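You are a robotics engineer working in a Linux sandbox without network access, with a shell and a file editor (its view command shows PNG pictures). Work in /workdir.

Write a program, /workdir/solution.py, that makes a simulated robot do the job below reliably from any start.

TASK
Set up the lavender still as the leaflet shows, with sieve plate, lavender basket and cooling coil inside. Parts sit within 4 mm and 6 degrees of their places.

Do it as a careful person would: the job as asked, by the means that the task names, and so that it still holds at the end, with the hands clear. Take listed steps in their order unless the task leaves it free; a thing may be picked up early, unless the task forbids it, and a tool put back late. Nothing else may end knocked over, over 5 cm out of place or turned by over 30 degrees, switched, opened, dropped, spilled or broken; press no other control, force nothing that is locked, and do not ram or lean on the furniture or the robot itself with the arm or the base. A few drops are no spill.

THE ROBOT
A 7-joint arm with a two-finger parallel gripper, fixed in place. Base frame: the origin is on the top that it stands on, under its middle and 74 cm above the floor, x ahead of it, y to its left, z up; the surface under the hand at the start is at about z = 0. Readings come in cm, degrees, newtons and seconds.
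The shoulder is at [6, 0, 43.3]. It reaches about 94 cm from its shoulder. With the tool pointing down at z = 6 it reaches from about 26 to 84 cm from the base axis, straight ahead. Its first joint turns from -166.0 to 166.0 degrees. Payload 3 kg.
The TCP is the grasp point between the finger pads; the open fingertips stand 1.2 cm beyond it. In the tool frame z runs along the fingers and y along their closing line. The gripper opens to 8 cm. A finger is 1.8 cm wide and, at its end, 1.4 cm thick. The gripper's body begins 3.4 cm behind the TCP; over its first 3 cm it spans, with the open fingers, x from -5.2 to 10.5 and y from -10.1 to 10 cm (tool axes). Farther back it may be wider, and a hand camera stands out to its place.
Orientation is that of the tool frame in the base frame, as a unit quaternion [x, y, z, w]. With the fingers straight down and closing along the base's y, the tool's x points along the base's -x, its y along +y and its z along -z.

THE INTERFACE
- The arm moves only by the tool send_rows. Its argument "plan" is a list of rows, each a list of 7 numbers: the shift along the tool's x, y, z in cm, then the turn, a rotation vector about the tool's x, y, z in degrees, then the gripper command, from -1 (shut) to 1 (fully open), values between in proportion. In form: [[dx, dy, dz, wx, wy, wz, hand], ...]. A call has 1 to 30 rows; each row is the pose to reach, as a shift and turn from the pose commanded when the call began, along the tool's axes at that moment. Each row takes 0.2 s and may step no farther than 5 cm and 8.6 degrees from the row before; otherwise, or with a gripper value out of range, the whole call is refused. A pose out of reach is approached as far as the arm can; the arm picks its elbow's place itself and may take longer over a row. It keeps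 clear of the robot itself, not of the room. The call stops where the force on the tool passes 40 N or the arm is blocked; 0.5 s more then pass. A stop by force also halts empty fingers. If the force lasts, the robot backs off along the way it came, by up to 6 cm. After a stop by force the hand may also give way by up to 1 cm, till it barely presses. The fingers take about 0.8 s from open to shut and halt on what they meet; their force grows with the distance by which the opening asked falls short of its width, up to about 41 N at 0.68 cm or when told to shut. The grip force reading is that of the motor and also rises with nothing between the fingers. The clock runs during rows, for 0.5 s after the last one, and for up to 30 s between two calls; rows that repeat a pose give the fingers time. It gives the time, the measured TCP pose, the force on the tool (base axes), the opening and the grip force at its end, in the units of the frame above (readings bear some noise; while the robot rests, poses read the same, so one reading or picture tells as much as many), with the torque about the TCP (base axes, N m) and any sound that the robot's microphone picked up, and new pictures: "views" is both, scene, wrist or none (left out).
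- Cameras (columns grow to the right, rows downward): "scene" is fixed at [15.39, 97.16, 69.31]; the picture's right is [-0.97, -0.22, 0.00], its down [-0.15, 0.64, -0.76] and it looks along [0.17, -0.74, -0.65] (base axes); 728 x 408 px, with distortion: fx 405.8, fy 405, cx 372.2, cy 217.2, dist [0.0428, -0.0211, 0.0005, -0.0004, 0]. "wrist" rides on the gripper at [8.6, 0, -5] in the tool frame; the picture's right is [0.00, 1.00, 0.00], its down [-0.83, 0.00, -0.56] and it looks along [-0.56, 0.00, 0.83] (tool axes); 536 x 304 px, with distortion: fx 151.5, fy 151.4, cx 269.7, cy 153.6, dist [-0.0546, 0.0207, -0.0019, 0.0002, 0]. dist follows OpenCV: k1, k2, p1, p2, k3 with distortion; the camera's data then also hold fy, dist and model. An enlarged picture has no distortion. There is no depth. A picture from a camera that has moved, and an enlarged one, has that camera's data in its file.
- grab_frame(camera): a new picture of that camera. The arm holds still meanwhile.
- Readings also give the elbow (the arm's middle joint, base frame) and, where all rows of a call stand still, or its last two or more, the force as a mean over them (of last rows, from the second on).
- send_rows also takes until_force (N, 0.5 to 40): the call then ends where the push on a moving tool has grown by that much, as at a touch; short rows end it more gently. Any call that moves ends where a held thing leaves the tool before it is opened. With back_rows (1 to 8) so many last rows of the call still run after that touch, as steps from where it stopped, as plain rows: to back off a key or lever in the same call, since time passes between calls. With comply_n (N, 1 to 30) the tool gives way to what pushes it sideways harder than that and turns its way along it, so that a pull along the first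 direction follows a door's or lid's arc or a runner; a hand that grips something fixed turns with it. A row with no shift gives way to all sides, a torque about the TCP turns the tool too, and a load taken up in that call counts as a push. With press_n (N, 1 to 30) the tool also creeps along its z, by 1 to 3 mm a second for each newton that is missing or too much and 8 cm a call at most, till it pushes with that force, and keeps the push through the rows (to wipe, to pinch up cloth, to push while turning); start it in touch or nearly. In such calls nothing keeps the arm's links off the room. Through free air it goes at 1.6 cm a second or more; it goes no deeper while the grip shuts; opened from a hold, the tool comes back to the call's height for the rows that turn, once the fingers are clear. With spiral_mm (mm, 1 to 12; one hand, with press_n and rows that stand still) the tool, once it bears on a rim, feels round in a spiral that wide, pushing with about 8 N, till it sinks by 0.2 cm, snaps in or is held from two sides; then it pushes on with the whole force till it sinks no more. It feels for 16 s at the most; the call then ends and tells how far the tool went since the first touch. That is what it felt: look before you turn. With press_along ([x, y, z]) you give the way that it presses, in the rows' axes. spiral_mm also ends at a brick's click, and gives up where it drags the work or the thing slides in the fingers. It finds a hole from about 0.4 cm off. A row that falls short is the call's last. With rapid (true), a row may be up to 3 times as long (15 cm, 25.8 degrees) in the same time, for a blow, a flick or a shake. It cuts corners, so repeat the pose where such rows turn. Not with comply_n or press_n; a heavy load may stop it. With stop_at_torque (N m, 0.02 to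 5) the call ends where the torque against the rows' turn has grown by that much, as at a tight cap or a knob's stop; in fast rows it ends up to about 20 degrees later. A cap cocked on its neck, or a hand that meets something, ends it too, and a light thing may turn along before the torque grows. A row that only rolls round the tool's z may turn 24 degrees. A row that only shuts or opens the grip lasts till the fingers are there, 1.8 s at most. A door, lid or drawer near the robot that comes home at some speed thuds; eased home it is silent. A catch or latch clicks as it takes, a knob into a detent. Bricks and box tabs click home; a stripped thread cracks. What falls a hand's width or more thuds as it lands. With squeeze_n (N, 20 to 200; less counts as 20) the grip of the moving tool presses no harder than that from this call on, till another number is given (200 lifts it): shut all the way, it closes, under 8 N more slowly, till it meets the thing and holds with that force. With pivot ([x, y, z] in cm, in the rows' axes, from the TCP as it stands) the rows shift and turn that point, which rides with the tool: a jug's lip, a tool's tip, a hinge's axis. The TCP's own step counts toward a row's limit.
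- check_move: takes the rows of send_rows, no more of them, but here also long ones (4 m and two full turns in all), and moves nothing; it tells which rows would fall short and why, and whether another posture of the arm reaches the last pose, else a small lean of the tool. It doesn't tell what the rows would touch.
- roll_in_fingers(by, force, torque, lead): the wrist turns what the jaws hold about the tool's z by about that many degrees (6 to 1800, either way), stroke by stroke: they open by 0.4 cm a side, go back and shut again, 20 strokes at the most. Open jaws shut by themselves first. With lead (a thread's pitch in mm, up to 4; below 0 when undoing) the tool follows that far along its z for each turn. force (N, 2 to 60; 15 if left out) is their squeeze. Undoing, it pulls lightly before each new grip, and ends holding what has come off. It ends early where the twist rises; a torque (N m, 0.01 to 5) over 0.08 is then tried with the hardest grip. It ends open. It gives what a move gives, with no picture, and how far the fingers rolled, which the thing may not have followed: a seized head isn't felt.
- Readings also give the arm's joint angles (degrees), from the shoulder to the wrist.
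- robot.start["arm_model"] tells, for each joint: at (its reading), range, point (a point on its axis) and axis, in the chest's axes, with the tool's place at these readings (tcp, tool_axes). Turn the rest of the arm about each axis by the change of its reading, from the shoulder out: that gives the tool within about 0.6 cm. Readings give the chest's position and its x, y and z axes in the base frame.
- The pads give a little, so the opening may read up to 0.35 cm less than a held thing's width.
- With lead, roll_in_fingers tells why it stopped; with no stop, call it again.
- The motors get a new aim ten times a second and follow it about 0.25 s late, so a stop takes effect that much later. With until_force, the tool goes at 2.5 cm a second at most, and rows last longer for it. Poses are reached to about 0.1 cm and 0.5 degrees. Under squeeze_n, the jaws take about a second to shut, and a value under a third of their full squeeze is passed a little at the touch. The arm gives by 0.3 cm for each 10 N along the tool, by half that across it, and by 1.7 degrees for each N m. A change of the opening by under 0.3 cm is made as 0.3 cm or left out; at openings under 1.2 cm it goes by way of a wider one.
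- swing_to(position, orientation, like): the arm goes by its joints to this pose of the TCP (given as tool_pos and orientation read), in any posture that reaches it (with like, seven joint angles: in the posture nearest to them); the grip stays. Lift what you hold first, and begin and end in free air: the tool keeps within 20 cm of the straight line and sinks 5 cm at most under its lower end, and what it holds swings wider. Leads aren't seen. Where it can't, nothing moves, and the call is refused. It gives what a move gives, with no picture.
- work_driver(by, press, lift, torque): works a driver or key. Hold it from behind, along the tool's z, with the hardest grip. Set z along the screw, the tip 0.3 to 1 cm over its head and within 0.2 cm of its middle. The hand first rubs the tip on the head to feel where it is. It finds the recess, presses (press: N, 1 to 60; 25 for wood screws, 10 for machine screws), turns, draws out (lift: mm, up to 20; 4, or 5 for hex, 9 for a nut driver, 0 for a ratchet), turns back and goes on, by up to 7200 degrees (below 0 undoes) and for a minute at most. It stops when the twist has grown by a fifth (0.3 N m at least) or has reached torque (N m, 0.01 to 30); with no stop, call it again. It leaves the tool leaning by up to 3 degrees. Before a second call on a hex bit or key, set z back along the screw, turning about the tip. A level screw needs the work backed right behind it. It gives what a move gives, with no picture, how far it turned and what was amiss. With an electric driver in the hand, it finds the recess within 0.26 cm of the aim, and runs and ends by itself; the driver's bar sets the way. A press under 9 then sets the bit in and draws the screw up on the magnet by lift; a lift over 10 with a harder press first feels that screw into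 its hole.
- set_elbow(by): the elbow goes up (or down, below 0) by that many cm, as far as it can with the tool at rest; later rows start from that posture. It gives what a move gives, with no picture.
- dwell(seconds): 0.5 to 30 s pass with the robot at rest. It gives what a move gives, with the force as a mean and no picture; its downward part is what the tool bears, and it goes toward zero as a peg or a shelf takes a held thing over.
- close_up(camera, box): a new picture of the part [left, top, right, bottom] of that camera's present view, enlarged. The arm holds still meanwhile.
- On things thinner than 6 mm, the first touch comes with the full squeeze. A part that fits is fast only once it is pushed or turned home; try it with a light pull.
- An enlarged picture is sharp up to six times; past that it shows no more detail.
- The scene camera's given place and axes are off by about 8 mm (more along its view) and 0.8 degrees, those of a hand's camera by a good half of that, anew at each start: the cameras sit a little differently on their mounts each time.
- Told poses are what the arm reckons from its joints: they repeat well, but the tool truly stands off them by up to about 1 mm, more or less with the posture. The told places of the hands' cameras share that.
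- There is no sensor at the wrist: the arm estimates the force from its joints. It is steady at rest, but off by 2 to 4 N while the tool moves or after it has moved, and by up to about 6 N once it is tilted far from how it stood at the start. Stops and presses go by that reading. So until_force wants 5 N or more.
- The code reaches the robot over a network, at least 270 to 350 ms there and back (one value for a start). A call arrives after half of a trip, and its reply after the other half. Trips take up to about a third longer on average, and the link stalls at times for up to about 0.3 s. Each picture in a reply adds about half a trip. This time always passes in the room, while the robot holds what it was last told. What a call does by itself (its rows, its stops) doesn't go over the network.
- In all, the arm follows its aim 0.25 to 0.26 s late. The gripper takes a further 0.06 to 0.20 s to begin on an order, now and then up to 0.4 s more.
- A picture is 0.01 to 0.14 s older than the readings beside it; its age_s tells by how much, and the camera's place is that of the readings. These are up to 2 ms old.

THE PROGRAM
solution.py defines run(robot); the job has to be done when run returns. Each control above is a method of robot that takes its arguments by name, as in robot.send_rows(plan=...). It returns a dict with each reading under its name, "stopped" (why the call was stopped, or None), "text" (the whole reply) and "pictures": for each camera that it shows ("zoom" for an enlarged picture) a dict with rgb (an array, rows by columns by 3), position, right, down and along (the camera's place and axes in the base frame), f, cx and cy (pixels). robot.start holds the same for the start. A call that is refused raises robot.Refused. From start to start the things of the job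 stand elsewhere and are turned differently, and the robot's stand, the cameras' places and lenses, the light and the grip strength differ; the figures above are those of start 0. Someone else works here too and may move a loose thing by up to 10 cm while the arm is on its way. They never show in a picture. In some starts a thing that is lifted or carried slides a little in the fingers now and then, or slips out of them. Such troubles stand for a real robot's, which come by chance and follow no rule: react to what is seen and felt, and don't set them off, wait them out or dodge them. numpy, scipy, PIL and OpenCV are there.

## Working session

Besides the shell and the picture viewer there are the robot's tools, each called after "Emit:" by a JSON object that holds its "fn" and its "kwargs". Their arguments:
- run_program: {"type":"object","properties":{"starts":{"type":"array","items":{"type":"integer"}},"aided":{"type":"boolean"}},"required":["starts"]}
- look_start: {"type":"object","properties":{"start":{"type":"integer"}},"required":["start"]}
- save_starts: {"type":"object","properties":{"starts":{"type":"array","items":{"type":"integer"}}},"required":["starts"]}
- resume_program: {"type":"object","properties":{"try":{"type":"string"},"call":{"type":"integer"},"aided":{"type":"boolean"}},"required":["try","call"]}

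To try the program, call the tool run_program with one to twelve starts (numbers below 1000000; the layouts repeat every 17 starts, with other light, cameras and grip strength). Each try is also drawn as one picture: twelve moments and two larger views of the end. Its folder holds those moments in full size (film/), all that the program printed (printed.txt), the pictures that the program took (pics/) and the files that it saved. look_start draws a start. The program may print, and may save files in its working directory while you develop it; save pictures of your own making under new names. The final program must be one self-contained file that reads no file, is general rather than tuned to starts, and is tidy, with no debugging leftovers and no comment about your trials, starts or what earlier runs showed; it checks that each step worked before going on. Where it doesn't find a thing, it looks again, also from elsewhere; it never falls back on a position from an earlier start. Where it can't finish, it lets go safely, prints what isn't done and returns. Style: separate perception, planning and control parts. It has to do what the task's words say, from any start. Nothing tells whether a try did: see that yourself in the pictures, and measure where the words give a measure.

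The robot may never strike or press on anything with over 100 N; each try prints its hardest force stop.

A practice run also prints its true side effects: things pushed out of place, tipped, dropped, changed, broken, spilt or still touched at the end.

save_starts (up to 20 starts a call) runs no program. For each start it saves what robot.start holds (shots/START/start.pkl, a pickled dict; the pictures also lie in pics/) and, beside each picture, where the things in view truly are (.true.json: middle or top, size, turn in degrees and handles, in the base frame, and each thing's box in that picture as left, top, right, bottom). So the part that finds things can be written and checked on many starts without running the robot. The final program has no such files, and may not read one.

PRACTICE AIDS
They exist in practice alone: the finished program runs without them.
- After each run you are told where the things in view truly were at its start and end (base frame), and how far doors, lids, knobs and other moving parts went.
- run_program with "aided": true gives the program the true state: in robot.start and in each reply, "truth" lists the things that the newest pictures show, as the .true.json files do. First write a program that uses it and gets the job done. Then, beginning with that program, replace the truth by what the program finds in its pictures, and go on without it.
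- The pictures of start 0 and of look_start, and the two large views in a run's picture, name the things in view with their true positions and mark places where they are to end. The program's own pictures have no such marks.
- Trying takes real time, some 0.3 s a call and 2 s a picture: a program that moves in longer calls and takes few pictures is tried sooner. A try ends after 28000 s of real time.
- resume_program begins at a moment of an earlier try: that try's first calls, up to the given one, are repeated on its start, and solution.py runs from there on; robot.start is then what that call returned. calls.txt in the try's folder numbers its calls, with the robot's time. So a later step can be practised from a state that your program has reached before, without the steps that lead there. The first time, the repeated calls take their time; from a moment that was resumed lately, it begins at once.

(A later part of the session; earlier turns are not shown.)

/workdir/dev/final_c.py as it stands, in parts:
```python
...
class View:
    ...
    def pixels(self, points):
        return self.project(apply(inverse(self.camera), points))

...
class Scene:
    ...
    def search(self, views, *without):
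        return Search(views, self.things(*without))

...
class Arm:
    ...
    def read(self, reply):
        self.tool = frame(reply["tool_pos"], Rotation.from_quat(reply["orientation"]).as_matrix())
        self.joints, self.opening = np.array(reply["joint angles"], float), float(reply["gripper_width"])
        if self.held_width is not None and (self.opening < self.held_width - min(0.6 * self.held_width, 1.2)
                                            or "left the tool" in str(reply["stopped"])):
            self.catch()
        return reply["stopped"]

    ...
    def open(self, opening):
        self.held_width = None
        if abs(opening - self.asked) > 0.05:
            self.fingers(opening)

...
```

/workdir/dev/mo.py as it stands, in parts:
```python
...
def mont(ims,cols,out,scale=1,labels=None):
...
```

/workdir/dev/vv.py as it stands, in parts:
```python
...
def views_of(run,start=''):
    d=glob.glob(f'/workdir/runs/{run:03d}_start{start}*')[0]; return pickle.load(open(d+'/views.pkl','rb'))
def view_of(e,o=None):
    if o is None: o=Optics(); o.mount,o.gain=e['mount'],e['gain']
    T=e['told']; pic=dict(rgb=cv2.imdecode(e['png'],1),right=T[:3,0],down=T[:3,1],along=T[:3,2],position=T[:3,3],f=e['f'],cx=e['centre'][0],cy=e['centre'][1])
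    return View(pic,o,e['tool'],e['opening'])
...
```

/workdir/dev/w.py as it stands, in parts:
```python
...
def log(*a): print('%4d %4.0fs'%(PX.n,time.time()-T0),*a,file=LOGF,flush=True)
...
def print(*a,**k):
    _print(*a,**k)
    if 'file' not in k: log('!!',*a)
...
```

```bash
cd /workdir/dev && python3 - <<'E'
from vv import *
V={e['n']:e for e in views_of(49,233)}
ns=[n for n in V if 577<n<=610]; print(ns)
ims=[]
for n in ns[:9]:
    v=view_of(V[n]); im=v.rgb[:,:,::-1].copy(); p=v.pixels(np.array([[56.8,32.0,1.7]]))[0]; cv2.circle(im,tuple(p.astype(int).tolist()),30,(0,0,255),1); ims.append(im)
mont(ims,3,'/workdir/v/a.png',1,ns)
E
grep -n "WALL\|LEAFLET\|PLINTH" ../src/*.py | cut -c1-200; sed -n '/^LEAFLET/,/^PLANT/p' ../src/d_things.py
```

```text
[581, 585, 588, 593, 595, 598, 602, 606, 610]
../src/d_things.py:40:PLINTH = Body(Box(IRON, (-20, 15), (-12.8, 22), (7, 10)), tube(IRON, 12.0, (0, 0, 0), (0, 0, 7)),
../src/d_things.py:227:LEAFLET = Kind("leaflet", Body(SHEET), 360, bulk=Body(SHEET, Box(WHITE, (-13, 13), (-5, 9.7), (0, 8))))
../src/d_things.py:228:WALL = Kind("wall", Body(Box(TABLE, (-30, 110), (9.5, 9.6), (0, 70))), 360)
../src/f_find.py:125:        self.screens = [(PLINTH, np.eye(4))] + [(t.kind.body, t.pose) for t in known if t.kind is not WALL]
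../src/f_find.py:190:            if thing.kind is WALL:
../src/f_find.py:191:                if apply(inverse(thing.pose), middle_of(find))[1] > WALL.body.middle[1] + 2:
../src/g_scene.py:70:        return [thing for thing in self.things(part) if not thing.seated and thing.kind not in (LEAFLET, WALL)
../src/g_scene.py:190:        spots = [thing.middle for thing in self.things() if thing.kind not in (WALL, PLANT, PHIAL)] + [np.zeros(3)]
../src/g_scene.py:207:        if not self.has(LEAFLET):
../src/g_scene.py:208:            for find in self.search(views).facing_robot(LEAFLET, 100)[:1]:
../src/g_scene.py:210:                    self.others += [Thing(LEAFLET, find.pose), Thing(WALL, find.pose)]
../src/h_plan.py:46:    PLINTH_POINTS = PLINTH.surface(1.2)
../src/h_plan.py:47:    PLINTH_COLUMNS = columns_of(PLINTH_POINTS[PLINTH_POINTS[:, 2] < 60])
../src/h_plan.py:59:        self.tree = cKDTree(np.concatenate(clouds + [self.PLINTH_POINTS]))
../src/h_plan.py:73:            room = min(room, hand_distance(tool, FULL_OPENING, self.PLINTH_COLUMNS) - 0.6)
../src/h_plan.py:85:        return min(TRAVEL_MARGIN, PLINTH.distance(points).min(),
../src/j_scout.py:53:            if not self.scene.missing() and self.scene.has(LEAFLET):
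../src/j_scout.py:59:            if thing.kind is not WALL:
LEAFLET = Kind("leaflet", Body(SHEET), 360, bulk=Body(SHEET, Box(WHITE, (-13, 13), (-5, 9.7), (0, 8))))
WALL = Kind("wall", Body(Box(TABLE, (-30, 110), (9.5, 9.6), (0, 70))), 360)
PLANT = Kind("lavender plant",
```

View /workdir/v/a.png

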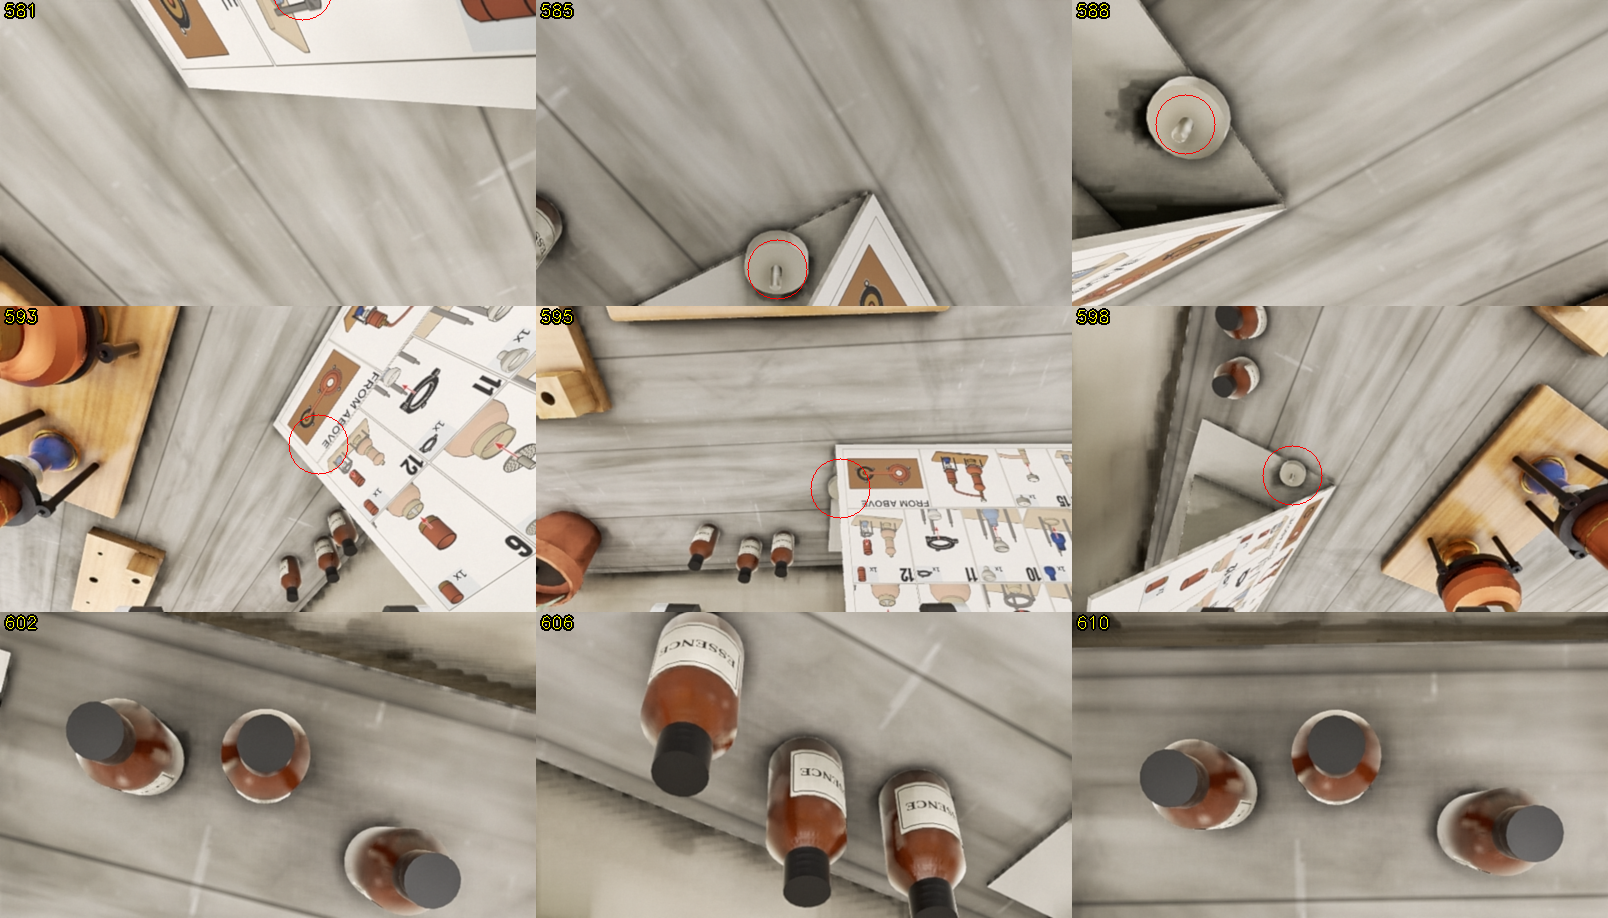

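View /workdir/runs/049_start233/film.png

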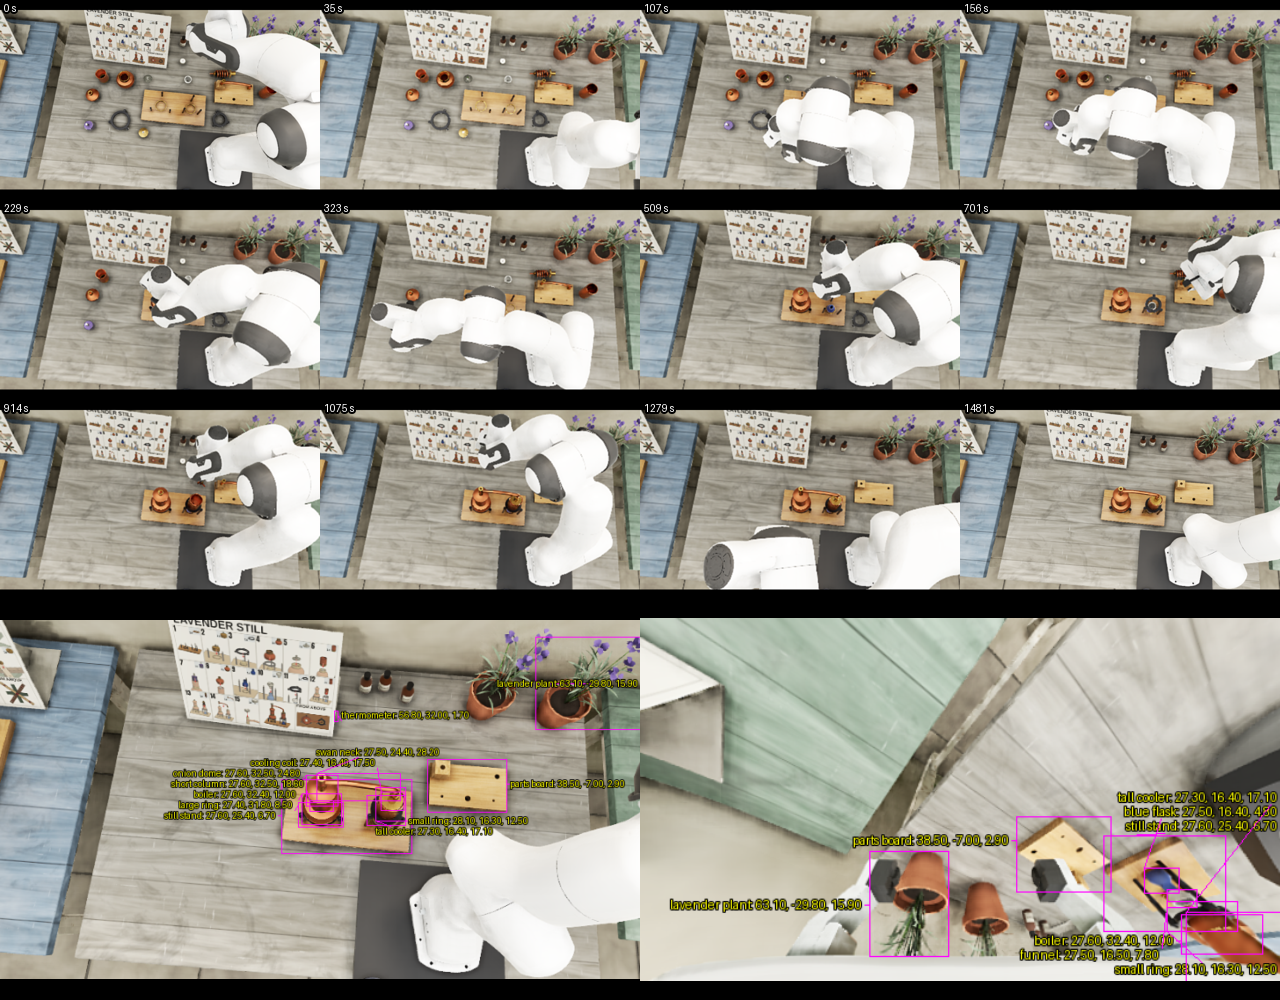

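```bash
cd /workdir && cat src/d_things.py; cat src/f_find.py
```

```text
# ======================================================================
# What is known beforehand: the robot's own shape and the shapes of the things
# ======================================================================

FINGERTIP, FULL_OPENING = 1.2, 8.0
PAD_AHEAD, PAD_BEHIND, PAD_ASIDE = 1.1, 0.6, 0.85  # how far a pad reaches from the TCP
LENS = np.array([8.6, 0.0, -5.0])
CLEAR_SIGHT = unit([-0.4, 0.0, 0.92])  # a line of sight from the lens that passes well clear of the fingers

PALM = Body(
    Box(HAND, (-1.85, 1.85), (-10.2, 10.2), (-3.4, -5.0)),
    Box(HAND, (-2.25, 2.25), (-10.4, 10.4), (-5.0, -7.0)),
    Box(HAND, (-2.8, 2.8), (-10.4, 10.4), (-7.0, -10.0)),
    Box(HAND, (-3.5, 3.5), (-10.0, 10.0), (-10.0, -15.0)),
    Box(HAND, (-5.3, -2.0), (-2.1, 2.1), (-4.3, -8.5)),
    Box(HAND, (-1.4, 1.4), (-1.4, 1.4), (-1.4, 1.4), at=shift(9.0, 0, -6.6) @ turn(y=-34)),
    Box(HAND, (0, 6.5), (-0.7, 0.7), (-0.7, 0.7), at=shift(2.5, 0, -9.6) @ turn(y=-23)),
    tube(HAND, 4.8, (0, 0, -10.5), (0, 0, -18)),
)


@functools.lru_cache(maxsize=None)
def fingers_at(opening):
    """The fingers in the tool's frame when they are this far apart."""
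    boxes = []
    for side in (0, 180):
        at = turn(z=side) @ shift(y=opening / 2)
        boxes += [Box(HAND, (-0.9, 0.9), (0, 1.45), (-0.7, FINGERTIP), at=at),
                  Box(HAND, (-1.0, 1.0), (-0.55, 0), (-2.2, 0), at=at @ shift(0, 1.45, -0.6) @ turn(x=33)),
                  Box(HAND, (-1.05, 1.05), (1.1, 2.65), (-3.4, -2.2), at=at)]
    return Body(*boxes)


def pad_faces(opening, beyond=0.0, count=13):
    """Points in the tool's frame on the faces of the two pads, which are taken to reach so far `beyond` their edges."""
    x, z = np.linspace(-0.9 - beyond, 0.9 + beyond, count), np.linspace(-0.7 - beyond, FINGERTIP + beyond, count)
    return np.stack(np.meshgrid(x, [-opening / 2, opening / 2], z), axis=-1).reshape(-1, 3)


PLINTH = Body(Box(IRON, (-20, 15), (-12.8, 22), (7, 10)), tube(IRON, 12.0, (0, 0, 0), (0, 0, 7)),
              tube(IRON, 3.5, (-16, 17.5, 10), (-16, 17.5, 100)), tube(HAND, 8.0, (5, 0, 10), (5, 0, 46)))


class Hold:
    """A stretch of a part, from `low` to `high` along the z of `at`, that the pads can squeeze along its y.

    Between the two `blind` tilts of the hand, the camera would see too little of the part."""

    def __init__(self, width, low, high, at=None, cost=0.0, blind=(0, 0)):
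        self.width, self.low, self.high, self.cost, self.blind = width, low, high, cost, blind
        self.at = np.eye(4) if at is None else at


class Kind:
    """A kind of thing. `period` is the turn after which it looks the same (0: round); `bulk` is the room it takes.

    A part goes `depth` deep into its `seat`, a pose in the frame of the thing that it stands `on`.
    `weight` is its centre of mass, `rests` are the tilts in which it can lie on the table, `downs` those in which it
    may be let go there, the most upright first, and `stowed` is its pose on the parts board, if that has a hole for it.
    A part with a `dial` is round but for the needle on its top, which has this heading."""

    def __init__(self, name, body, period=0, bulk=None, on=None, seat=None, depth=0.0, holds=(), weight=0.0, rests=(),
                 downs=(0,), stowed=None, dial=None):
        self.name, self.body, self.bulk, self.downs, self.dial = name, body, bulk or body, downs, dial
        self.round, self.period = not period, period if dial is None else 360
        self.on, self.seat, self.depth, self.holds, self.rests, self.stowed = on, seat, depth, holds, rests, stowed
        self.weight = np.array([0.0, 0.0, weight]) if np.isscalar(weight) else np.array(weight, float)

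    def points(self):
        return self.bulk.surface(0.6 if self.on else 0.9 if self.bulk.reach < 25 else 2.5)

    def colours(self):
        """The materials by which it stands out from the table."""
        shapes = self.body.shapes if self.on else self.body.shapes[:1]
        materials = {material for shape in shapes for material in shape.materials}
        return list(materials - {STEEL, WHITE, IRON} or materials)

    @property
    def pale(self):
        return set(self.colours) <= {STEEL, WHITE}

    def spins(self, pose):
        """All the poses in which it looks as it does in this one."""
        return [pose @ turn(z=a) for a in range(0, 360, self.period or 10)]

    def spun(self, pose, near):
        """Of all the poses in which it looks as it does in `pose`, the one most like `near`."""
        relative = pose[:3, :3].T @ near[:3, :3]
        angle = math.degrees(math.atan2(relative[1, 0] - relative[0, 1], relative[0, 0] + relative[1, 1]))
        return pose @ turn(z=round(angle / self.period) * self.period if self.period else angle)

    def alike(self, first, second, distance, angle):
        """Whether it looks the same in two poses, to within this distance of its middle and this angle."""
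        centred = [pose @ frame(self.body.middle) for pose in (self.spun(first, second), second)]
        return close(*centred, distance, angle)

    def attitudes(self, tilt, step):
        """Its poses on the table at this tilt and at headings `step` apart, with its middle over the origin."""
        pose = turn(x=tilt)
        middle = apply(pose, self.body.middle)
        pose = moved(pose, [-middle[0], -middle[1], -apply(pose, self.body.corners)[:, 2].min()])
        span = 360 if tilt % 180 else 1 if self.round else self.period
        return [turn(z=yaw) @ pose for yaw in np.arange(0, span, step)]


BOILER_X, COOLER_X, BOARD_TOP, POST_ANGLES = -7.0, 9.0, 2.2, (90, 210, 330)
NECK_SPAN = COOLER_X - BOILER_X
SOCKETS = (0, 0, 7.0), (0, 0, 14.0)  # the mouths for the swan neck, on the dome and on the coil


def station(x, spread, shoulder, bore):
    """Three posts with pins round a brass ring."""
    z = BOARD_TOP
    posts = [Lathe(IRON, (0, z), (0.45, z), (0.45, shoulder), (0.22, shoulder), (0.22, shoulder + 1.17),
                   (0.13, shoulder + 1.4), (0, shoulder + 1.4), at=frame(level(a) * spread + [x, 0, 0]))
             for a in POST_ANGLES]
    return [Lathe(BRASS, (bore, z), (bore + 0.28, z), (bore + 0.28, z + 0.6), (bore, z + 0.6), at=shift(x)), *posts]


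def ring_kind(name, inner, outer, spread, seat):
    lugs = [Lathe(IRON, (0.4, 0), (0.74, 0), (0.74, 1), (0.27, 1), (0.27, 0.2), at=frame(level(a) * spread))
            for a in POST_ANGLES]
    body = Body(Lathe(IRON, (inner, 0), (outer, 0), (outer, 1), (inner + 0.12, 1), (inner, 0.88)), *lugs)
    holds = [Hold(outer - inner, 0, 1, turn(z=aside) @ shift(y=-(inner + outer) / 2) @ turn(z=flip), abs(aside) / 100)
             for aside in (0, -14, 14, -28, 28) for flip in (0, 180)]
    return Kind(name, body, 120, on="stand", seat=seat, depth=1.4, holds=holds, weight=0.5)


def swan_neck_body():
    bends = [(0, 0, 7.4), (5.05, 0, 7.85), (11.05, 0, 7.05), (15.5, 0, 5.6), (NECK_SPAN, 0, 3.8), (NECK_SPAN, 0, 1.8)]
    return Body(
        Lathe(BRASS, (0, 3.8), (0.42, 3.8), (0.55, 3.95), (0.55, 5.2), (1, 5.2), (1, 5.55), COPPER, (0.9, 5.55),
              BRASS, (0.9, 8.5), (0.9, 10.1), (0.54, 10.1), (0.34, 9.9), (0.34, 8), (0, 8)),
        Lathe(BRASS, (0, 0), (0.42, 0), (0.55, 0.15), (0.55, 1.4), (1, 1.4), (1, 1.8), (0, 1.8), at=shift(NECK_SPAN)),
        *[tube(COPPER, 0.64, a, b) for a, b in zip(bends, bends[1:])])


def swan_neck_holds():
    """On the sloping tube, from above or from either side, and on the thermometer's socket."""
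    rolls, slope = (0, -15, 15, -30, 30, -60, 60, -90, 90), 7.6
    on_tube = [Hold(1.28, -0.3, 0.3, shift(7.0, 0, 7.6) @ turn(x=roll) @ turn(z=flip - slope * level(roll)[1]),
                    abs(roll) / 25) for flip in (0, 180) for roll in rolls]
    return on_tube + [Hold(1.8, 8.5, 10.1, turn(z=side), 3) for side in (-90, 90)]


STAND = Kind("stand", Body(Box(WOOD, (-16.94, 16.94), (-8.46, 8.46), (0, BOARD_TOP - 0.18)),
                           *station(BOILER_X, 5.8, 8.0, 2.72), *station(COOLER_X, 4.6, 12.0, 2.42)), 360)

# The parts, in the order of the leaflet.
PARTS = (
    Kind("spirit burner",
         Body(Lathe(BRASS, (0, 0), (2.3, 0), (2.5, 0.2), (2.5, 2.2), STEEL, (0.6, 3), (0.6, 3.8), WHITE, (0.3, 3.8),
                    (0.3, 4.4), (0.2, 4.5), (0, 4.5))),
         on="stand", seat=shift(BOILER_X, 0, BOARD_TOP), depth=0.7, weight=1.4, rests=(90, 130), downs=(0, 25, 90),
         holds=[Hold(5.0, 0.4, 2.2), Hold(1.2, 3.0, 3.8)]),
    ring_kind("large ring", 4.0, 5.2, 5.8, shift(BOILER_X, 0, 8.0)),
    Kind("boiler",
         Body(Lathe(COPPER, (0, 0), (3.55, 0), (3.9, 0.45), (3.9, 0.9), (4.7, 0.9), (4.7, 1.2), (5, 2.15), (5, 3.4),
                    (4.3, 4.8), (2.9, 5.8), BRASS, (2.9, 6.2), (2.9, 7.8), (2.68, 7.8), COPPER, (2.6, 7.68), (2.6, 6.2),
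                    (2, 6.2), (2, 5.8), (3, 4), (3, 0.5), (0, 0.5))),
         on="large ring", seat=shift(z=0.1), depth=0.9, weight=3.3, rests=(90, 115, 180), downs=(0, 15, 90),
         holds=[Hold(5.8, 5.8, 7.8)]),
    Kind("sieve plate",
         Body(Lathe(STEEL, (0, 0), (2.35, 0), (2.5, 0.15), (2.5, 0.3), (0.59, 0.3), (0.59, 2.28), (0.5, 2.4),
                    (0, 2.4))),
         on="boiler", seat=shift(z=6.2), depth=1.6, weight=0.5, rests=(132,), downs=(0, 30, 55, 132),
         holds=[Hold(1.2, 0.3, 2.4), Hold(5.0, 0.0, 0.3, cost=3)]),
    Kind("short column",
         Body(Lathe(BRASS, (2.2, 0), (2.4, 0), (2.52, 0.15), (2.52, 1.1), (2.88, 1.1), COPPER, (2.85, 1.9), (2.85, 7.5),
                    (2.65, 7.5), (2.55, 7.38), (2.55, 2.25), (1.93, 2.25), BRASS, (1.93, 2.1), (2.2, 1.9))),
         on="boiler", seat=shift(z=6.72), depth=1.1, weight=3.5, rests=(90, 180), downs=(0, 90),
         holds=[Hold(5.7, 2.0, 7.5)]),
    Kind("lavender basket",
         Body(Lathe(PURPLE, (0, 0), (2.37, 0), STEEL, (2.37, 3.87), (2.37, 4), PURPLE, (2.21, 4), STEEL, (0.59, 4),
                    (0.59, 6.97), (0.5, 7.1), (0, 7.1))),
         on="short column", seat=shift(z=2.28), depth=5.2, weight=2.4, rests=(90,), downs=(0, 90),
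         holds=[Hold(1.2, 4.0, 7.1), Hold(4.7, 0.2, 4.0, cost=3)]),
    Kind("onion dome",
         Body(Lathe(BRASS, (2.25, 0), (2.36, 0), (2.48, 0.15), (2.48, 1), (2.85, 1), COPPER, (2.85, 1.3), (3.4, 1.9),
                    (3.57, 2.65), (3.4, 3.5), (2.72, 4.3), BRASS, (1.09, 5.2), (1.09, 7), (0.82, 7), COPPER,
                    (0.63, 6.78), (0.63, 4.5), (2.25, 3))),
         on="short column", seat=shift(z=6.5), depth=1.0, weight=2.9, rests=(65, 123), downs=(0, 65),
         holds=[Hold(2.15, 5.2, 7.0), Hold(7.1, 1.9, 3.5, cost=4)]),
    Kind("blue flask",
         Body(Lathe(BLUE, (0, 0), (1.95, 0), (2.2, 0.3), (2.2, 2), (1.15, 3.42), (1.15, 5.2), (0.89, 5.2),
                    (0.78, 5.07), (0.78, 3.4), (0, 3.4))),
         on="stand", seat=shift(COOLER_X, 0, BOARD_TOP), depth=0.7, weight=1.9, rests=(90, 109, 180),
         downs=(0, 15, 90), holds=[Hold(2.3, 3.45, 5.2), Hold(4.4, 0.3, 2.0, cost=3)]),
    Kind("funnel",
         Body(Lathe(WHITE, (0.32, 0), (0.62, 0), (0.75, 0.12), (0.75, 1.4), (1.2, 1.4), (2, 2.6), (2, 3.6), (1.68, 3.6),
                    (1.68, 2.6), (0.32, 1.55))),
         on="blue flask", seat=shift(z=3.8), depth=1.4, weight=2.2, rests=(62, 90, 180), downs=(0, 62, 85, 105),
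         stowed=shift(8, -7, 0.6), holds=[Hold(4.0, 2.6, 3.6), Hold(1.5, 0.1, 1.4, cost=3)]),
    ring_kind("small ring", 2.67, 4.0, 4.6, shift(COOLER_X, 0, 12.0)),
    Kind("tall cooler",
         Body(Lathe(COPPER, (0.42, 0), (2.25, 0), (2.58, 0.33), (2.58, 0.9), (2.9, 0.9), BRASS, (2.9, 2.95),
                    COPPER, (2.9, 3.05), BRASS, (2.9, 7.95), COPPER, (2.9, 8.05), (2.9, 10), (2.73, 10), (2.6, 9.76),
                    (2.6, 1.2), (1.38, 1.2), (0.42, 0.6))),
         on="small ring", seat=shift(z=0.1), depth=0.9, weight=4.3, rests=(90, 180), downs=(0, 90),
         holds=[Hold(5.8, 1.0, 10.0)]),
    Kind("cooling coil",
         Body(Lathe(COPPER, (0, 0), (0.25, 0), (0.35, 0.1), BRASS, (0.35, 2), (1.17, 2.55), (1.17, 2.9), (0, 2.9)),
              tube(COPPER, 1.9, (0, 0, 3.6), (0, 0, 9.7)),
              Lathe(BRASS, (0, 11), (2.5, 11), (2.5, 11.3), (1.09, 11.3), (1.09, 14), (0.82, 14), (0.63, 13.78),
                    (0.63, 12), (0, 12))),
         on="tall cooler", seat=shift(z=-1.6), depth=11.6, weight=8.0, rests=(86,), downs=(86,), stowed=shift(1, -7),
         holds=[Hold(2.15, 11.4, 14.0, blind=(-100, -35)), Hold(3.9, 5.0, 9.7, cost=3)]),
    Kind("swan neck", swan_neck_body(), 360, on="onion dome", seat=shift(z=1.8), depth=1.4, weight=(6.9, 0, 6.2),
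         rests=(90, -90), downs=(90, -90), stowed=shift(z=0.6),
         holds=swan_neck_holds()),
    Kind("thermometer",
         Body(Lathe(STEEL, (0, 0), (0.18, 0), (0.3, 0.1), (0.3, 1.5), (1.67, 1.5), (1.67, 2.7), WHITE, (1.62, 2.8),
                    (0, 2.8))),
         on="swan neck", seat=shift(z=8.6), depth=1.5, weight=2.1, rests=(45, 90, 180), downs=(0, 45, 70, 100),
         stowed=shift(15, -7, 0.5), dial=200.0,
         holds=[Hold(3.33, 1.5, 2.8, turn(z=a)) for a in range(0, 360, 20)]
         + [Hold(0.6, 0.1, 1.5, turn(z=a), 3) for a in range(0, 360, 45)]),
)

# What else stands on the table. The wall is behind the leaflet.
PARTS_BOARD = Kind("parts board", Body(Box(WOOD, (-2.5, 18.5), (-9.5, 2.5), (0, 2)),
                                       Box(WOOD, (-2, 2), (-2, 2), (2, 5.8))), 360)
BOARDS, HOLE_DEPTH = (STAND, PARTS_BOARD), 2.0
SHEET = Box(PRINT, (-21.1, 21.1), (0, 0.2), (0, 30.3), at=shift(0, -9.6, 0.2) @ turn(x=-29.5))
LEAFLET = Kind("leaflet", Body(SHEET), 360, bulk=Body(SHEET, Box(WHITE, (-13, 13), (-5, 9.7), (0, 8))))
WALL = Kind("wall", Body(Box(TABLE, (-30, 110), (9.5, 9.6), (0, 70))), 360)
PLANT = Kind("lavender plant",
             Body(Lathe(CLAY, (0, 0), (4, 0), (5.3, 8), (5.45, 10.3), (4.9, 10.3), IRON, (4.3, 8.2), (0, 8.2))),
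             bulk=Body(Lathe(CLAY, (0, 0), (4, 0), (5.6, 10), (9.3, 14), (9.3, 23), (7.5, 27), (7, 32.5), (0, 32.5))))
PHIAL = Kind("oil phial", Body(Lathe(GLASS, (0, 0), (1.7, 0), WHITE, (1.7, 1.3), GLASS, (1.7, 4.3), (1.7, 4.8),
                                     (0.9, 6.3), IRON, (0.9, 6.55), (0.9, 8), (0, 8))))


class Thing:
    """A thing of some kind; its pose is None while it is unknown."""

    def __init__(self, kind, pose=None):
        self.kind, self.name, self.pose, self.seated = kind, kind.name, pose, False

    @property
    def middle(self):
        return apply(self.pose, self.kind.body.middle)

# ======================================================================
# Perception: finding things in pictures
# ======================================================================

Find = namedtuple("Find", "score kind pose")
FAINT, PLAUSIBLE, CONVINCING = 0.15, 0.3, 0.5
SECTOR = 130.0  # the work lies within this angle of straight ahead

# How far a pose may be off, along and about x, y and z.
RESTING = np.array([0.5, 0.5, 0.003, 0.02, 0.02, 6.0])
LYING = np.array([0.5, 0.5, 0.1, 3.0, 3.0, 6.0])
< truncated lines 257-391 >
... span, size = int(scale * (half + kind.body.reach / 3)), scale * np.sort(np.ptp(kind.body.bounds, axis=0))
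            window = np.s_[max(y - span, 0):max(y + span, 0), max(x - span, 0):max(x + span, 0)]
            mask = self.masks[view][window]
            coloured = np.sum(np.max([view.likeness[m][window] for m in kind.colours], axis=0) * mask > 128)
            edged = np.sum((view.tensor[0][window] + view.tensor[2][window]) * mask > 25 ** 2)
            shares.append(min(coloured / (0.25 * size[1] * size[2]), edged / (8 * size[2]), 1))
        return np.mean(shares) if shares else 0.0

    def scores(self, kind, pose, views, offsets, step):
        """How well the kind matches at the pose when shifted by each of the offsets, which are `step` apart."""
        sums, counts = np.zeros((3, len(offsets))), np.zeros((3, len(offsets)))
        for view in views:
            relative, mask = inverse(view.camera) @ pose, self.masks[view]
            eye = inverse(relative)[:3, 3]
            points, tangents = kind.body.edges(eye, kind.body.reach / 5)
            along = view.project(apply(relative, points + 0.01 * tangents)) - view.project(apply(relative, points))
            direction = np.arctan2(along[:, 0], -along[:, 1]) / np.pi * EDGE_DIRECTIONS
            surface, materials, around = patches(kind.body, eye)
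            slack = int(0.5 * step * view.scale_at(apply(pose, kind.body.middle)))
            groups = ((points, view.edges_within(slack), direction.round().astype(int) % EDGE_DIRECTIONS),
                      (surface, view.likeness, materials), (around, view.likeness, np.full(len(around), TABLE)))
            shifts = (offsets @ view.camera[:3, :3]).astype(np.float32)
            for k, (spots, layers, layer) in enumerate(groups):
                x, y, z = apply(relative, spots).astype(np.float32).T[:, :, None] + shifts.T[:, None]
                z = view.f / np.maximum(z, 1)
                column = np.clip(x * z + np.float32(view.centre[0] + 0.5), 0, view.size[0] - 1).astype(np.int32)
                row = np.clip(y * z + np.float32(view.centre[1] + 0.5), 0, view.size[1] - 1).astype(np.int32)
                index = row * view.size[0] + column
                seen = mask.take(index)
                sums[k] += np.sum(layers.take(index + layer[:, None] * mask.size) * seen, axis=0) / max(len(spots), 1)
                counts[k] += np.sum(seen, axis=0) / max(len(spots), 1)
        edges, surface, around = sums / 255 / (counts + 0.15)
        return edges * surface * (0.5 + 0.5 * around)

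    def best_near(self, kind, poses, half, view_count):
        """The best match when the kind is slid up to `half` from these poses, which share their middle."""
        step = np.clip(kind.body.reach / 14, 0.3, 1.5)
        offsets = cube(half, step, (1, 1, 0))
        views = self.best_views(apply(poses[0], kind.body.middle), max(half, kind.body.reach / 2), view_count)
        return self.best_shifts(kind, poses, views, offsets, step)[0]

    def vacant(self, find):
        """Whether a thing can be there: parts may lie on the boards, and nothing is behind the wall."""
        for thing in self.known:
            if thing.kind is WALL:
                if apply(inverse(thing.pose), middle_of(find))[1] > WALL.body.middle[1] + 2:
                    return False
            elif not (find.kind.on and thing.kind in BOARDS) and overlap(find, thing):
                return False
        corners = apply(find.pose, find.kind.body.corners)
        return not find.kind.on or abs(corners[:, 2].min() - ground_under(corners.mean(axis=0), self.known)) < 1

    def intrudes(self, find):
        """Whether the find lies well within a known thing, or is just where another loose part is."""
        points = apply(find.pose, find.kind.points)
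        return any(np.mean(thing.kind.bulk.distance(apply(inverse(thing.pose), points)) < -0.2) > 0.25
                   or thing.kind.on and not thing.seated and math.dist(thing.middle, middle_of(find)) < 2
                   for thing in self.known)

    def cells(self, kind, centre, radius):
        """The middles of the squares round a point in which the kind may be, and half their size."""
        half = max(5.0, 0.6 * kind.body.reach)
        count = math.ceil((radius - half) / 2 / half)
        line = np.arange(-count, count + 1) * 2 * half
        spots = [np.add(centre, (x, y, 0)) for x in line for y in line if math.hypot(x, y) < radius + half / 2]
        return [spot for spot in spots if abs(heading(spot)) < SECTOR
                and self.promise(kind, spot + UP * min(kind.body.middle[2], 4), half) > 0.35], half

    def facing_robot(self, kind, radius):
        """The best match for each heading in which a big thing turns its front to the robot."""
        (spots, half), found = self.cells(kind, (0, 0, 0), radius), []
        for pose in kind.attitudes(0, 8):
            rough = [self.best_near(kind, [moved(pose, spot)], half, 2) for spot in spots if spot @ pose[:3, 1] > half]
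            for find in [find for find in ranked(rough) if inverse(find.pose)[1, 3] < -25 and self.vacant(find)][:1]:
                found.append(self.fitted(kind, find.pose, RESTING * 3))
        return ranked([self.fitted(kind, find.pose, RESTING * 3) for find in ranked(found)[:4]])

    def candidates(self, kind, tilts, centre=(0, 0, 0), radius=88.0, count=3):
        """The best matches within `radius` of a point, fitted to the edges and rated."""
        spots, half = self.cells(kind, centre, radius)
        stride = 120 if kind.period == 120 else 30
        rough = [self.best_near(kind, [moved(pose, spot) for pose in kind.attitudes(tilt, stride)], half, 2)
                 for tilt in tilts for spot in spots]
        found, seen = [], []
        for find in ranked(rough):
            middle = middle_of(find)
            apart = all(np.linalg.norm(middle - other) > half / 2 for other in seen)
            if len(found) < count and apart and self.vacant(find):
                seen.append(middle)
                turns = np.arange(-stride / 2, stride / 2 + 1, min(7.5, stride / 2))
                turns = [*turns, *(turns + 180 if stride == 30 else [])]
                pose = self.best_near(kind, headed(kind, find.pose, turns), half / 2, 3).pose
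                found.append(self.fitted(kind, pose, slack_at_rest(pose) * max(1, kind.body.reach / 8)))
        return ranked(found)

    def share_in_view(self, kind, pose):
        """The largest share of a thing that one of the views shows unhidden."""
        points, shares = apply(pose, kind.body.surface(kind.body.reach / 3)), [0.0]
        for view in self.views:
            screens = screens_before(view, apply(pose, kind.body.middle), kind.body.reach, self.screens)
            framed = [view.shows(point) for point in points]
            shares.append(np.mean(framed & unhidden(points, view.camera[:3, 3], screens)))
        return max(shares)

    def again(self, kind, pose, slack):
        """The best fit at or close to a pose."""
        find = self.fitted(kind, pose, slack)
        if find.score < CONVINCING:
            rough = self.best_near(kind, headed(kind, pose, (-12, -6, 0, 6, 12)), 1.5, 3)
            find = simplest_of([find, self.fitted(kind, rough.pose, slack)], 0.9)
        return find

    def either_end(self, find):
        """The find or the same thing end for end, going by the edges and by how the colours fill the outlines."""
        kind, middle = find.kind, frame(find.kind.body.middle)
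        if 180 not in kind.rests:
            return find
        rival = self.again(kind, find.pose @ middle @ turn(x=180) @ inverse(middle), slack_at_rest(find.pose))
        own, other = self.filling(find), self.filling(rival)
        bonus = 5 * (other.sum() - own.sum()) / (len(own) + 1)
        return rival if rival.score + min(bonus, rival.score / 3) > find.score else find

    def filling(self, find):
        """For pixels within a find's outline, how much more they look like it than like the table."""
        back, agreement = inverse(find.pose), [np.zeros(0)]
        for view in self.views:
            if view.shows(middle_of(find), find.kind.body.reach):
                pixels = np.argwhere(self.masks[view][::2, ::2])[:, ::-1] * 2
                eye, rays = apply(back, view.camera[:3, 3]), view.rays(pixels) @ back[:3, :3].T
                reach, materials = find.kind.body.cast(eye, rays)
                column, row = pixels[np.isfinite(reach)].T
                likeness = view.likeness[:, row, column] / 255
                agreement.append(likeness[materials[np.isfinite(reach)], np.arange(len(row))] - likeness[TABLE])
        return np.concatenate(agreement)

    def tumbled(self, kind, point):
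        """The best fit at any tilt, with the thing's middle within a few centimetres of a point."""
        views, offsets = self.best_views(point, kind.body.reach, 3), cube(3.0, 0.6, (1, 1, 1))
        poses = [turn(z=yaw) @ turn(x=tilt) @ turn(z=spin - yaw) for tilt in range(0, 181, 15)
                 for yaw in np.arange(0, 360, 15 / max(math.sin(math.radians(tilt)), 0.01))
                 for spin in range(0, 1 if kind.round else kind.period, 40)]
        poses = [moved(pose, point - apply(pose, kind.body.middle)) for pose in poses]
        finds = [self.fitted(kind, find.pose, LOOSE) for find in self.best_shifts(kind, poses, views, offsets, 0.6)[:6]]
        return best_of(finds)

    def best_shifts(self, kind, poses, views, offsets, step, odds=lambda pose: 1.0):
        """The best match for each of the poses when it is shifted by the offsets, the best of them first."""
        scores = [self.scores(kind, pose, views, offsets, step) * odds(pose) for pose in poses]
        return ranked([Find(row.max(), kind, moved(pose, offsets[row.argmax()])) for row, pose in zip(scores, poses)])

    def in_hand(self, kind, pose, expected):
        """The fit of a held part that assumes the least movement in the fingers, if it rates nearly as the best."""
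        finds = [self.held(kind, pose, slack) for slack in (FIXED, SLID, SWUNG, HELD)]
        find = simplest_of(finds, 0.87)
        if best_of(finds).score < expected:
            hunt = Search(self.views, self.known, all_round_support)
            find = unless_beaten(hunt.held(kind, find.pose, FIXED), hunt.swung(kind, pose), 1.25)
        return self.respun(find) if kind.period == 120 else find

    def respun(self, find):
        """A ring turned about its own axis till its lugs fit."""
        turns = sorted(range(-21, 22, 3), key=abs)
        rough = best_of([self.fitted(find.kind, find.pose @ turn(z=a), FIXED) for a in turns])
        return self.fitted(find.kind, rough.pose, SPUN, rough.pose)

    def swung(self, kind, pose):
        """The best fit of a held part that may have slid far between the fingers and swung about their closing line."""
        view, tool = self.views[0], self.views[0].tool
        poses = [tool @ turn(y=pitch) @ inverse(tool) @ pose for pitch in range(-104, 105, 8)]
        offsets = cube(2.1, 0.3, (1, 0, 1)) @ tool[:3, :3].T
        rough = self.best_shifts(kind, poses, [view], offsets, 0.5, lambda pose: pinched(kind, pose, view, offsets))
        best = best_of([self.held(kind, find.pose, SWUNG) for find in rough[:4]])
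        return simplest_of([best, self.held(kind, best.pose, HELD)], 0.87)

    def held(self, kind, pose, slack):
        """The fit of a part in the fingers, with the slack in the tool's frame."""
        find = self.fitted(kind, pose, slack, self.views[0].tool)
        return find._replace(score=find.score * pinched(kind, find.pose, self.views[0], np.zeros((1, 3)))[0])

    def fitted(self, kind, pose, slack, grip=None):
        """The pose fitted to the edges, with a rating of how well edges and colours agree with it.

        `slack` holds in the base's axes at the thing's middle, or for a held part in the frame `grip`.
        Steel mirrors the hand that holds it, so its colour then tells little."""
        body, middle = kind.body, apply(pose, kind.body.middle)
        about = frame(middle) if grip is None else grip
        sights = [(view, screens_before(view, middle, body.reach, self.screens))
                  for view in self.views if view.shows(middle, body.reach / 2)]
        if not sights:
            return Find(0.0, kind, pose)

        def trial(values):
            return about @ nudged(np.eye(4), values) @ inverse(about) @ pose

        def sightings(values):
            return [(view, view.camera, body, trial(values), screens) for view, screens in sights]

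        reach = 1.3 * max(slack[:3]) * max(view.scale_at(middle) for view, _ in sights)
        values, outlines = fit_edges(sightings, slack, [span for span in (12, 8, 5) if span < reach + 3] + [3, 2])
        found, colour = trial(values), colour_match(sightings(values))
        if grip is None and kind.dial is not None:
            found = dial_turned(kind, found, [view for view, _ in sights])
        elif grip is not None and kind.pale:
            colour = max(colour, 0.7)
        return Find(self.support(outlines) * colour, kind, found)


def pinched(kind, pose, view, offsets):
    """For each offset of the pose, how well the part would fill the gap between the pads, up to 1."""
    faces = apply(view.tool, pad_faces(view.opening, 0.25, 7)) - offsets[:, None]
    play = kind.body.distance(apply(inverse(pose), faces.reshape(-1, 3))).reshape(len(offsets), 2, -1).min(axis=2)
    return np.clip(1.6 - 5 * play.mean(axis=1), 0.1, 1)


def headed(kind, pose, turns):
    """The pose turned about the upright through its middle by each of these angles, where that would show."""
    shows = not kind.round or abs(pose[2, 2]) < 0.99
    return [nudged(pose, (0, 0, 0, 0, 0, a), kind.body.middle) for a in (turns if shows else [0])]


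def ranked(finds):
    return sorted(finds, key=lambda find: -find.score)


def best_of(finds):
    return max(finds, key=lambda find: find.score)


def simplest_of(finds, share):
    """The first of the finds that has this share of the best rating."""
    return next(find for find in finds if find.score >= share * best_of(finds).score)


def unless_beaten(find, rival, factor):
    """The find, or a rival that is more than faint and rates higher by this factor."""
    return rival if rival.score > max(FAINT, factor * find.score) else find


def colour_match(sightings):
    """The share of the visible surface that has the colour of its material."""
    total, count = 0.0, 5
    for view, camera, body, pose, screens in sightings:
        points, materials, _ = patches(body, apply(inverse(pose), camera[:3, 3]), 19)
        points = apply(pose, points)
        keep = unhidden(points, camera[:3, 3], screens) & view.within(view.pixels(points))
        column, row = view.pixels(points[keep]).round().astype(int).T
        total, count = total + np.sum(view.likeness[materials[keep], row, column] / 255), count + np.sum(keep)
    return total / count
```

```bash
cd /workdir/dev && cat > slips.py <<'E'
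import glob,re,sys,numpy as np
rows=[];tries=0
for d in sorted(glob.glob('/workdir/runs/0[2-9]*')):
    run=int(d.split('/')[-1][:3])
    try: L=open(d+'/log.txt').read().split('\n')
    except OSError: continue
    if run<int(sys.argv[1]) or not any('===== spirit' in l for l in L): continue
    tries+=1; part=None; phase=''
    for i,l in enumerate(L):
        if '=====' in l: part=l.split('===== ')[1]; phase='pick'
        if ' plan ' in l: phase='pick'; held=0
        if re.search(r' (insert|PARK) ',l): phase='carry'; goal=re.search(r'\[(.*?)\]',l).group(1).split()
        if '  held' in l and phase=='carry': phase='seat'
        if 'left the fingers' in l and '!!' in l:
            s=next((m for m in L[i::-1][:6] if ' stop ' in m),'')
            p=re.findall(r'\[([^\[\]]*)\]',s); p=np.array(eval(p[-1])) if p else None
            after=next((m for m in L[i:] if 'EXAMINE '+part+' True' in m or '=====' in m or 'Stopped' in m),'')
            e=re.search(r'best \d+ \[(.*?)\].*tilt ([\d.]+)/',after)
            q=np.array(e.group(1).split(),float) if e else None
            print(d.split('/')[-1].replace('_start',':'),'%-16s'%part,'%-6s'%phase,'swing' if 'swing_to' in s else 'rows ' if s else '-    ','z %5.1f'%p[2] if p is not None else '       ',
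                  ('tilt %3.0f z %4.1f moved %4.1f'%(float(e.group(2)),q[2],np.linalg.norm((q-p)[:2]) if p is not None else -1)) if e else after[10:70])
print(tries,'tries')
E
python3 slips.py 23
```

```text
023:6 blue flask       carry  swing z  10.8 tilt   0 z  2.7 moved  0.9
024:2 tall cooler      carry  swing z  18.7 tilt  90 z  2.9 moved 10.4
024:6 short column     carry  swing z   9.4 tilt   0 z  3.8 moved  0.2
024:6 onion dome       carry  swing z  33.7 tilt 124 z  2.9 moved 14.1
024:6 small ring       pick   rows  z   3.5 tilt   0 z  0.5 moved  4.0
025:16 sieve plate      carry  swing z   6.7 tilt   0 z  1.4 moved  3.2
028:20 spirit burner    seat   rows  z  10.3 tilt   0 z  4.5 moved  0.1
028:22 short column     carry  swing z  15.7 tilt  91 z  2.9 moved 12.5
028:44 tall cooler      carry  swing z  11.9 tilt   0 z  5.0 moved  4.6
028:44 tall cooler      carry  swing z  22.4 tilt  90 z  2.9 moved 10.9
030:107 blue flask       pick   rows  z   8.9 tilt 108 z  1.9 moved  7.2
031:121 onion dome       pick   rows  z   7.3 tilt 124 z  2.9 moved  2.1
031:123 blue flask       pick   swing z  16.3  !! Stopped: the blue flask is not to be seen.
032:136 spirit burner    carry  swing z   9.9 tilt 134 z  1.7 moved  8.6
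032:136 funnel           carry  swing z  24.1 tilt  62 z  1.4 moved  2.7
032:136 small ring       pick   rows  z   3.8 tilt   0 z  0.5 moved  3.0
032:139 cooling coil     pick   rows  z   5.0 tilt  89 z  2.4 moved  6.5
032:150 spirit burner    carry  swing z   9.4 tilt   0 z  2.2 moved 10.7
033:154 sieve plate      carry  swing z   4.7 tilt   0 z  1.2 moved  1.0
033:157 spirit burner    seat   rows  z   9.3 tilt   9 z  4.9 moved  0.5
033:157 sieve plate      carry  swing z  12.8 tilt   0 z  1.3 moved 14.7
033:157 short column     carry  swing z  15.7 tilt  90 z  2.9 moved 22.1
033:157 onion dome       carry  swing z  21.4 tilt 124 z  2.9 moved 19.1
034:164 lavender basket  carry  swing z  19.0 tilt   0 z  3.5 moved  3.8
034:164 cooling coil     pick   rows  z   8.8 tilt  85 z  2.2 moved  9.4
034:166 short column     carry  swing z  20.8 tilt  91 z  2.9 moved 16.3
034:169 blue flask       carry  swing z  16.2 tilt  90 z  2.2 moved  5.8
044:224 lavender basket  carry  swing z  23.3 tilt  86 z  2.4 moved 10.1
049:230 short column     carry  swing z  21.0 tilt  91 z  2.8 moved 17.4
049:233 small ring       pick   rows  z   7.5 tilt   0 z  0.5 moved  4.0
049:233 thermometer      carry  swing z  15.7  !! Stopped: the thermometer is not to be seen.
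049:234 short column     carry  swing z  20.6  !! Stopped: the short column is not to be seen.
61 tries
```

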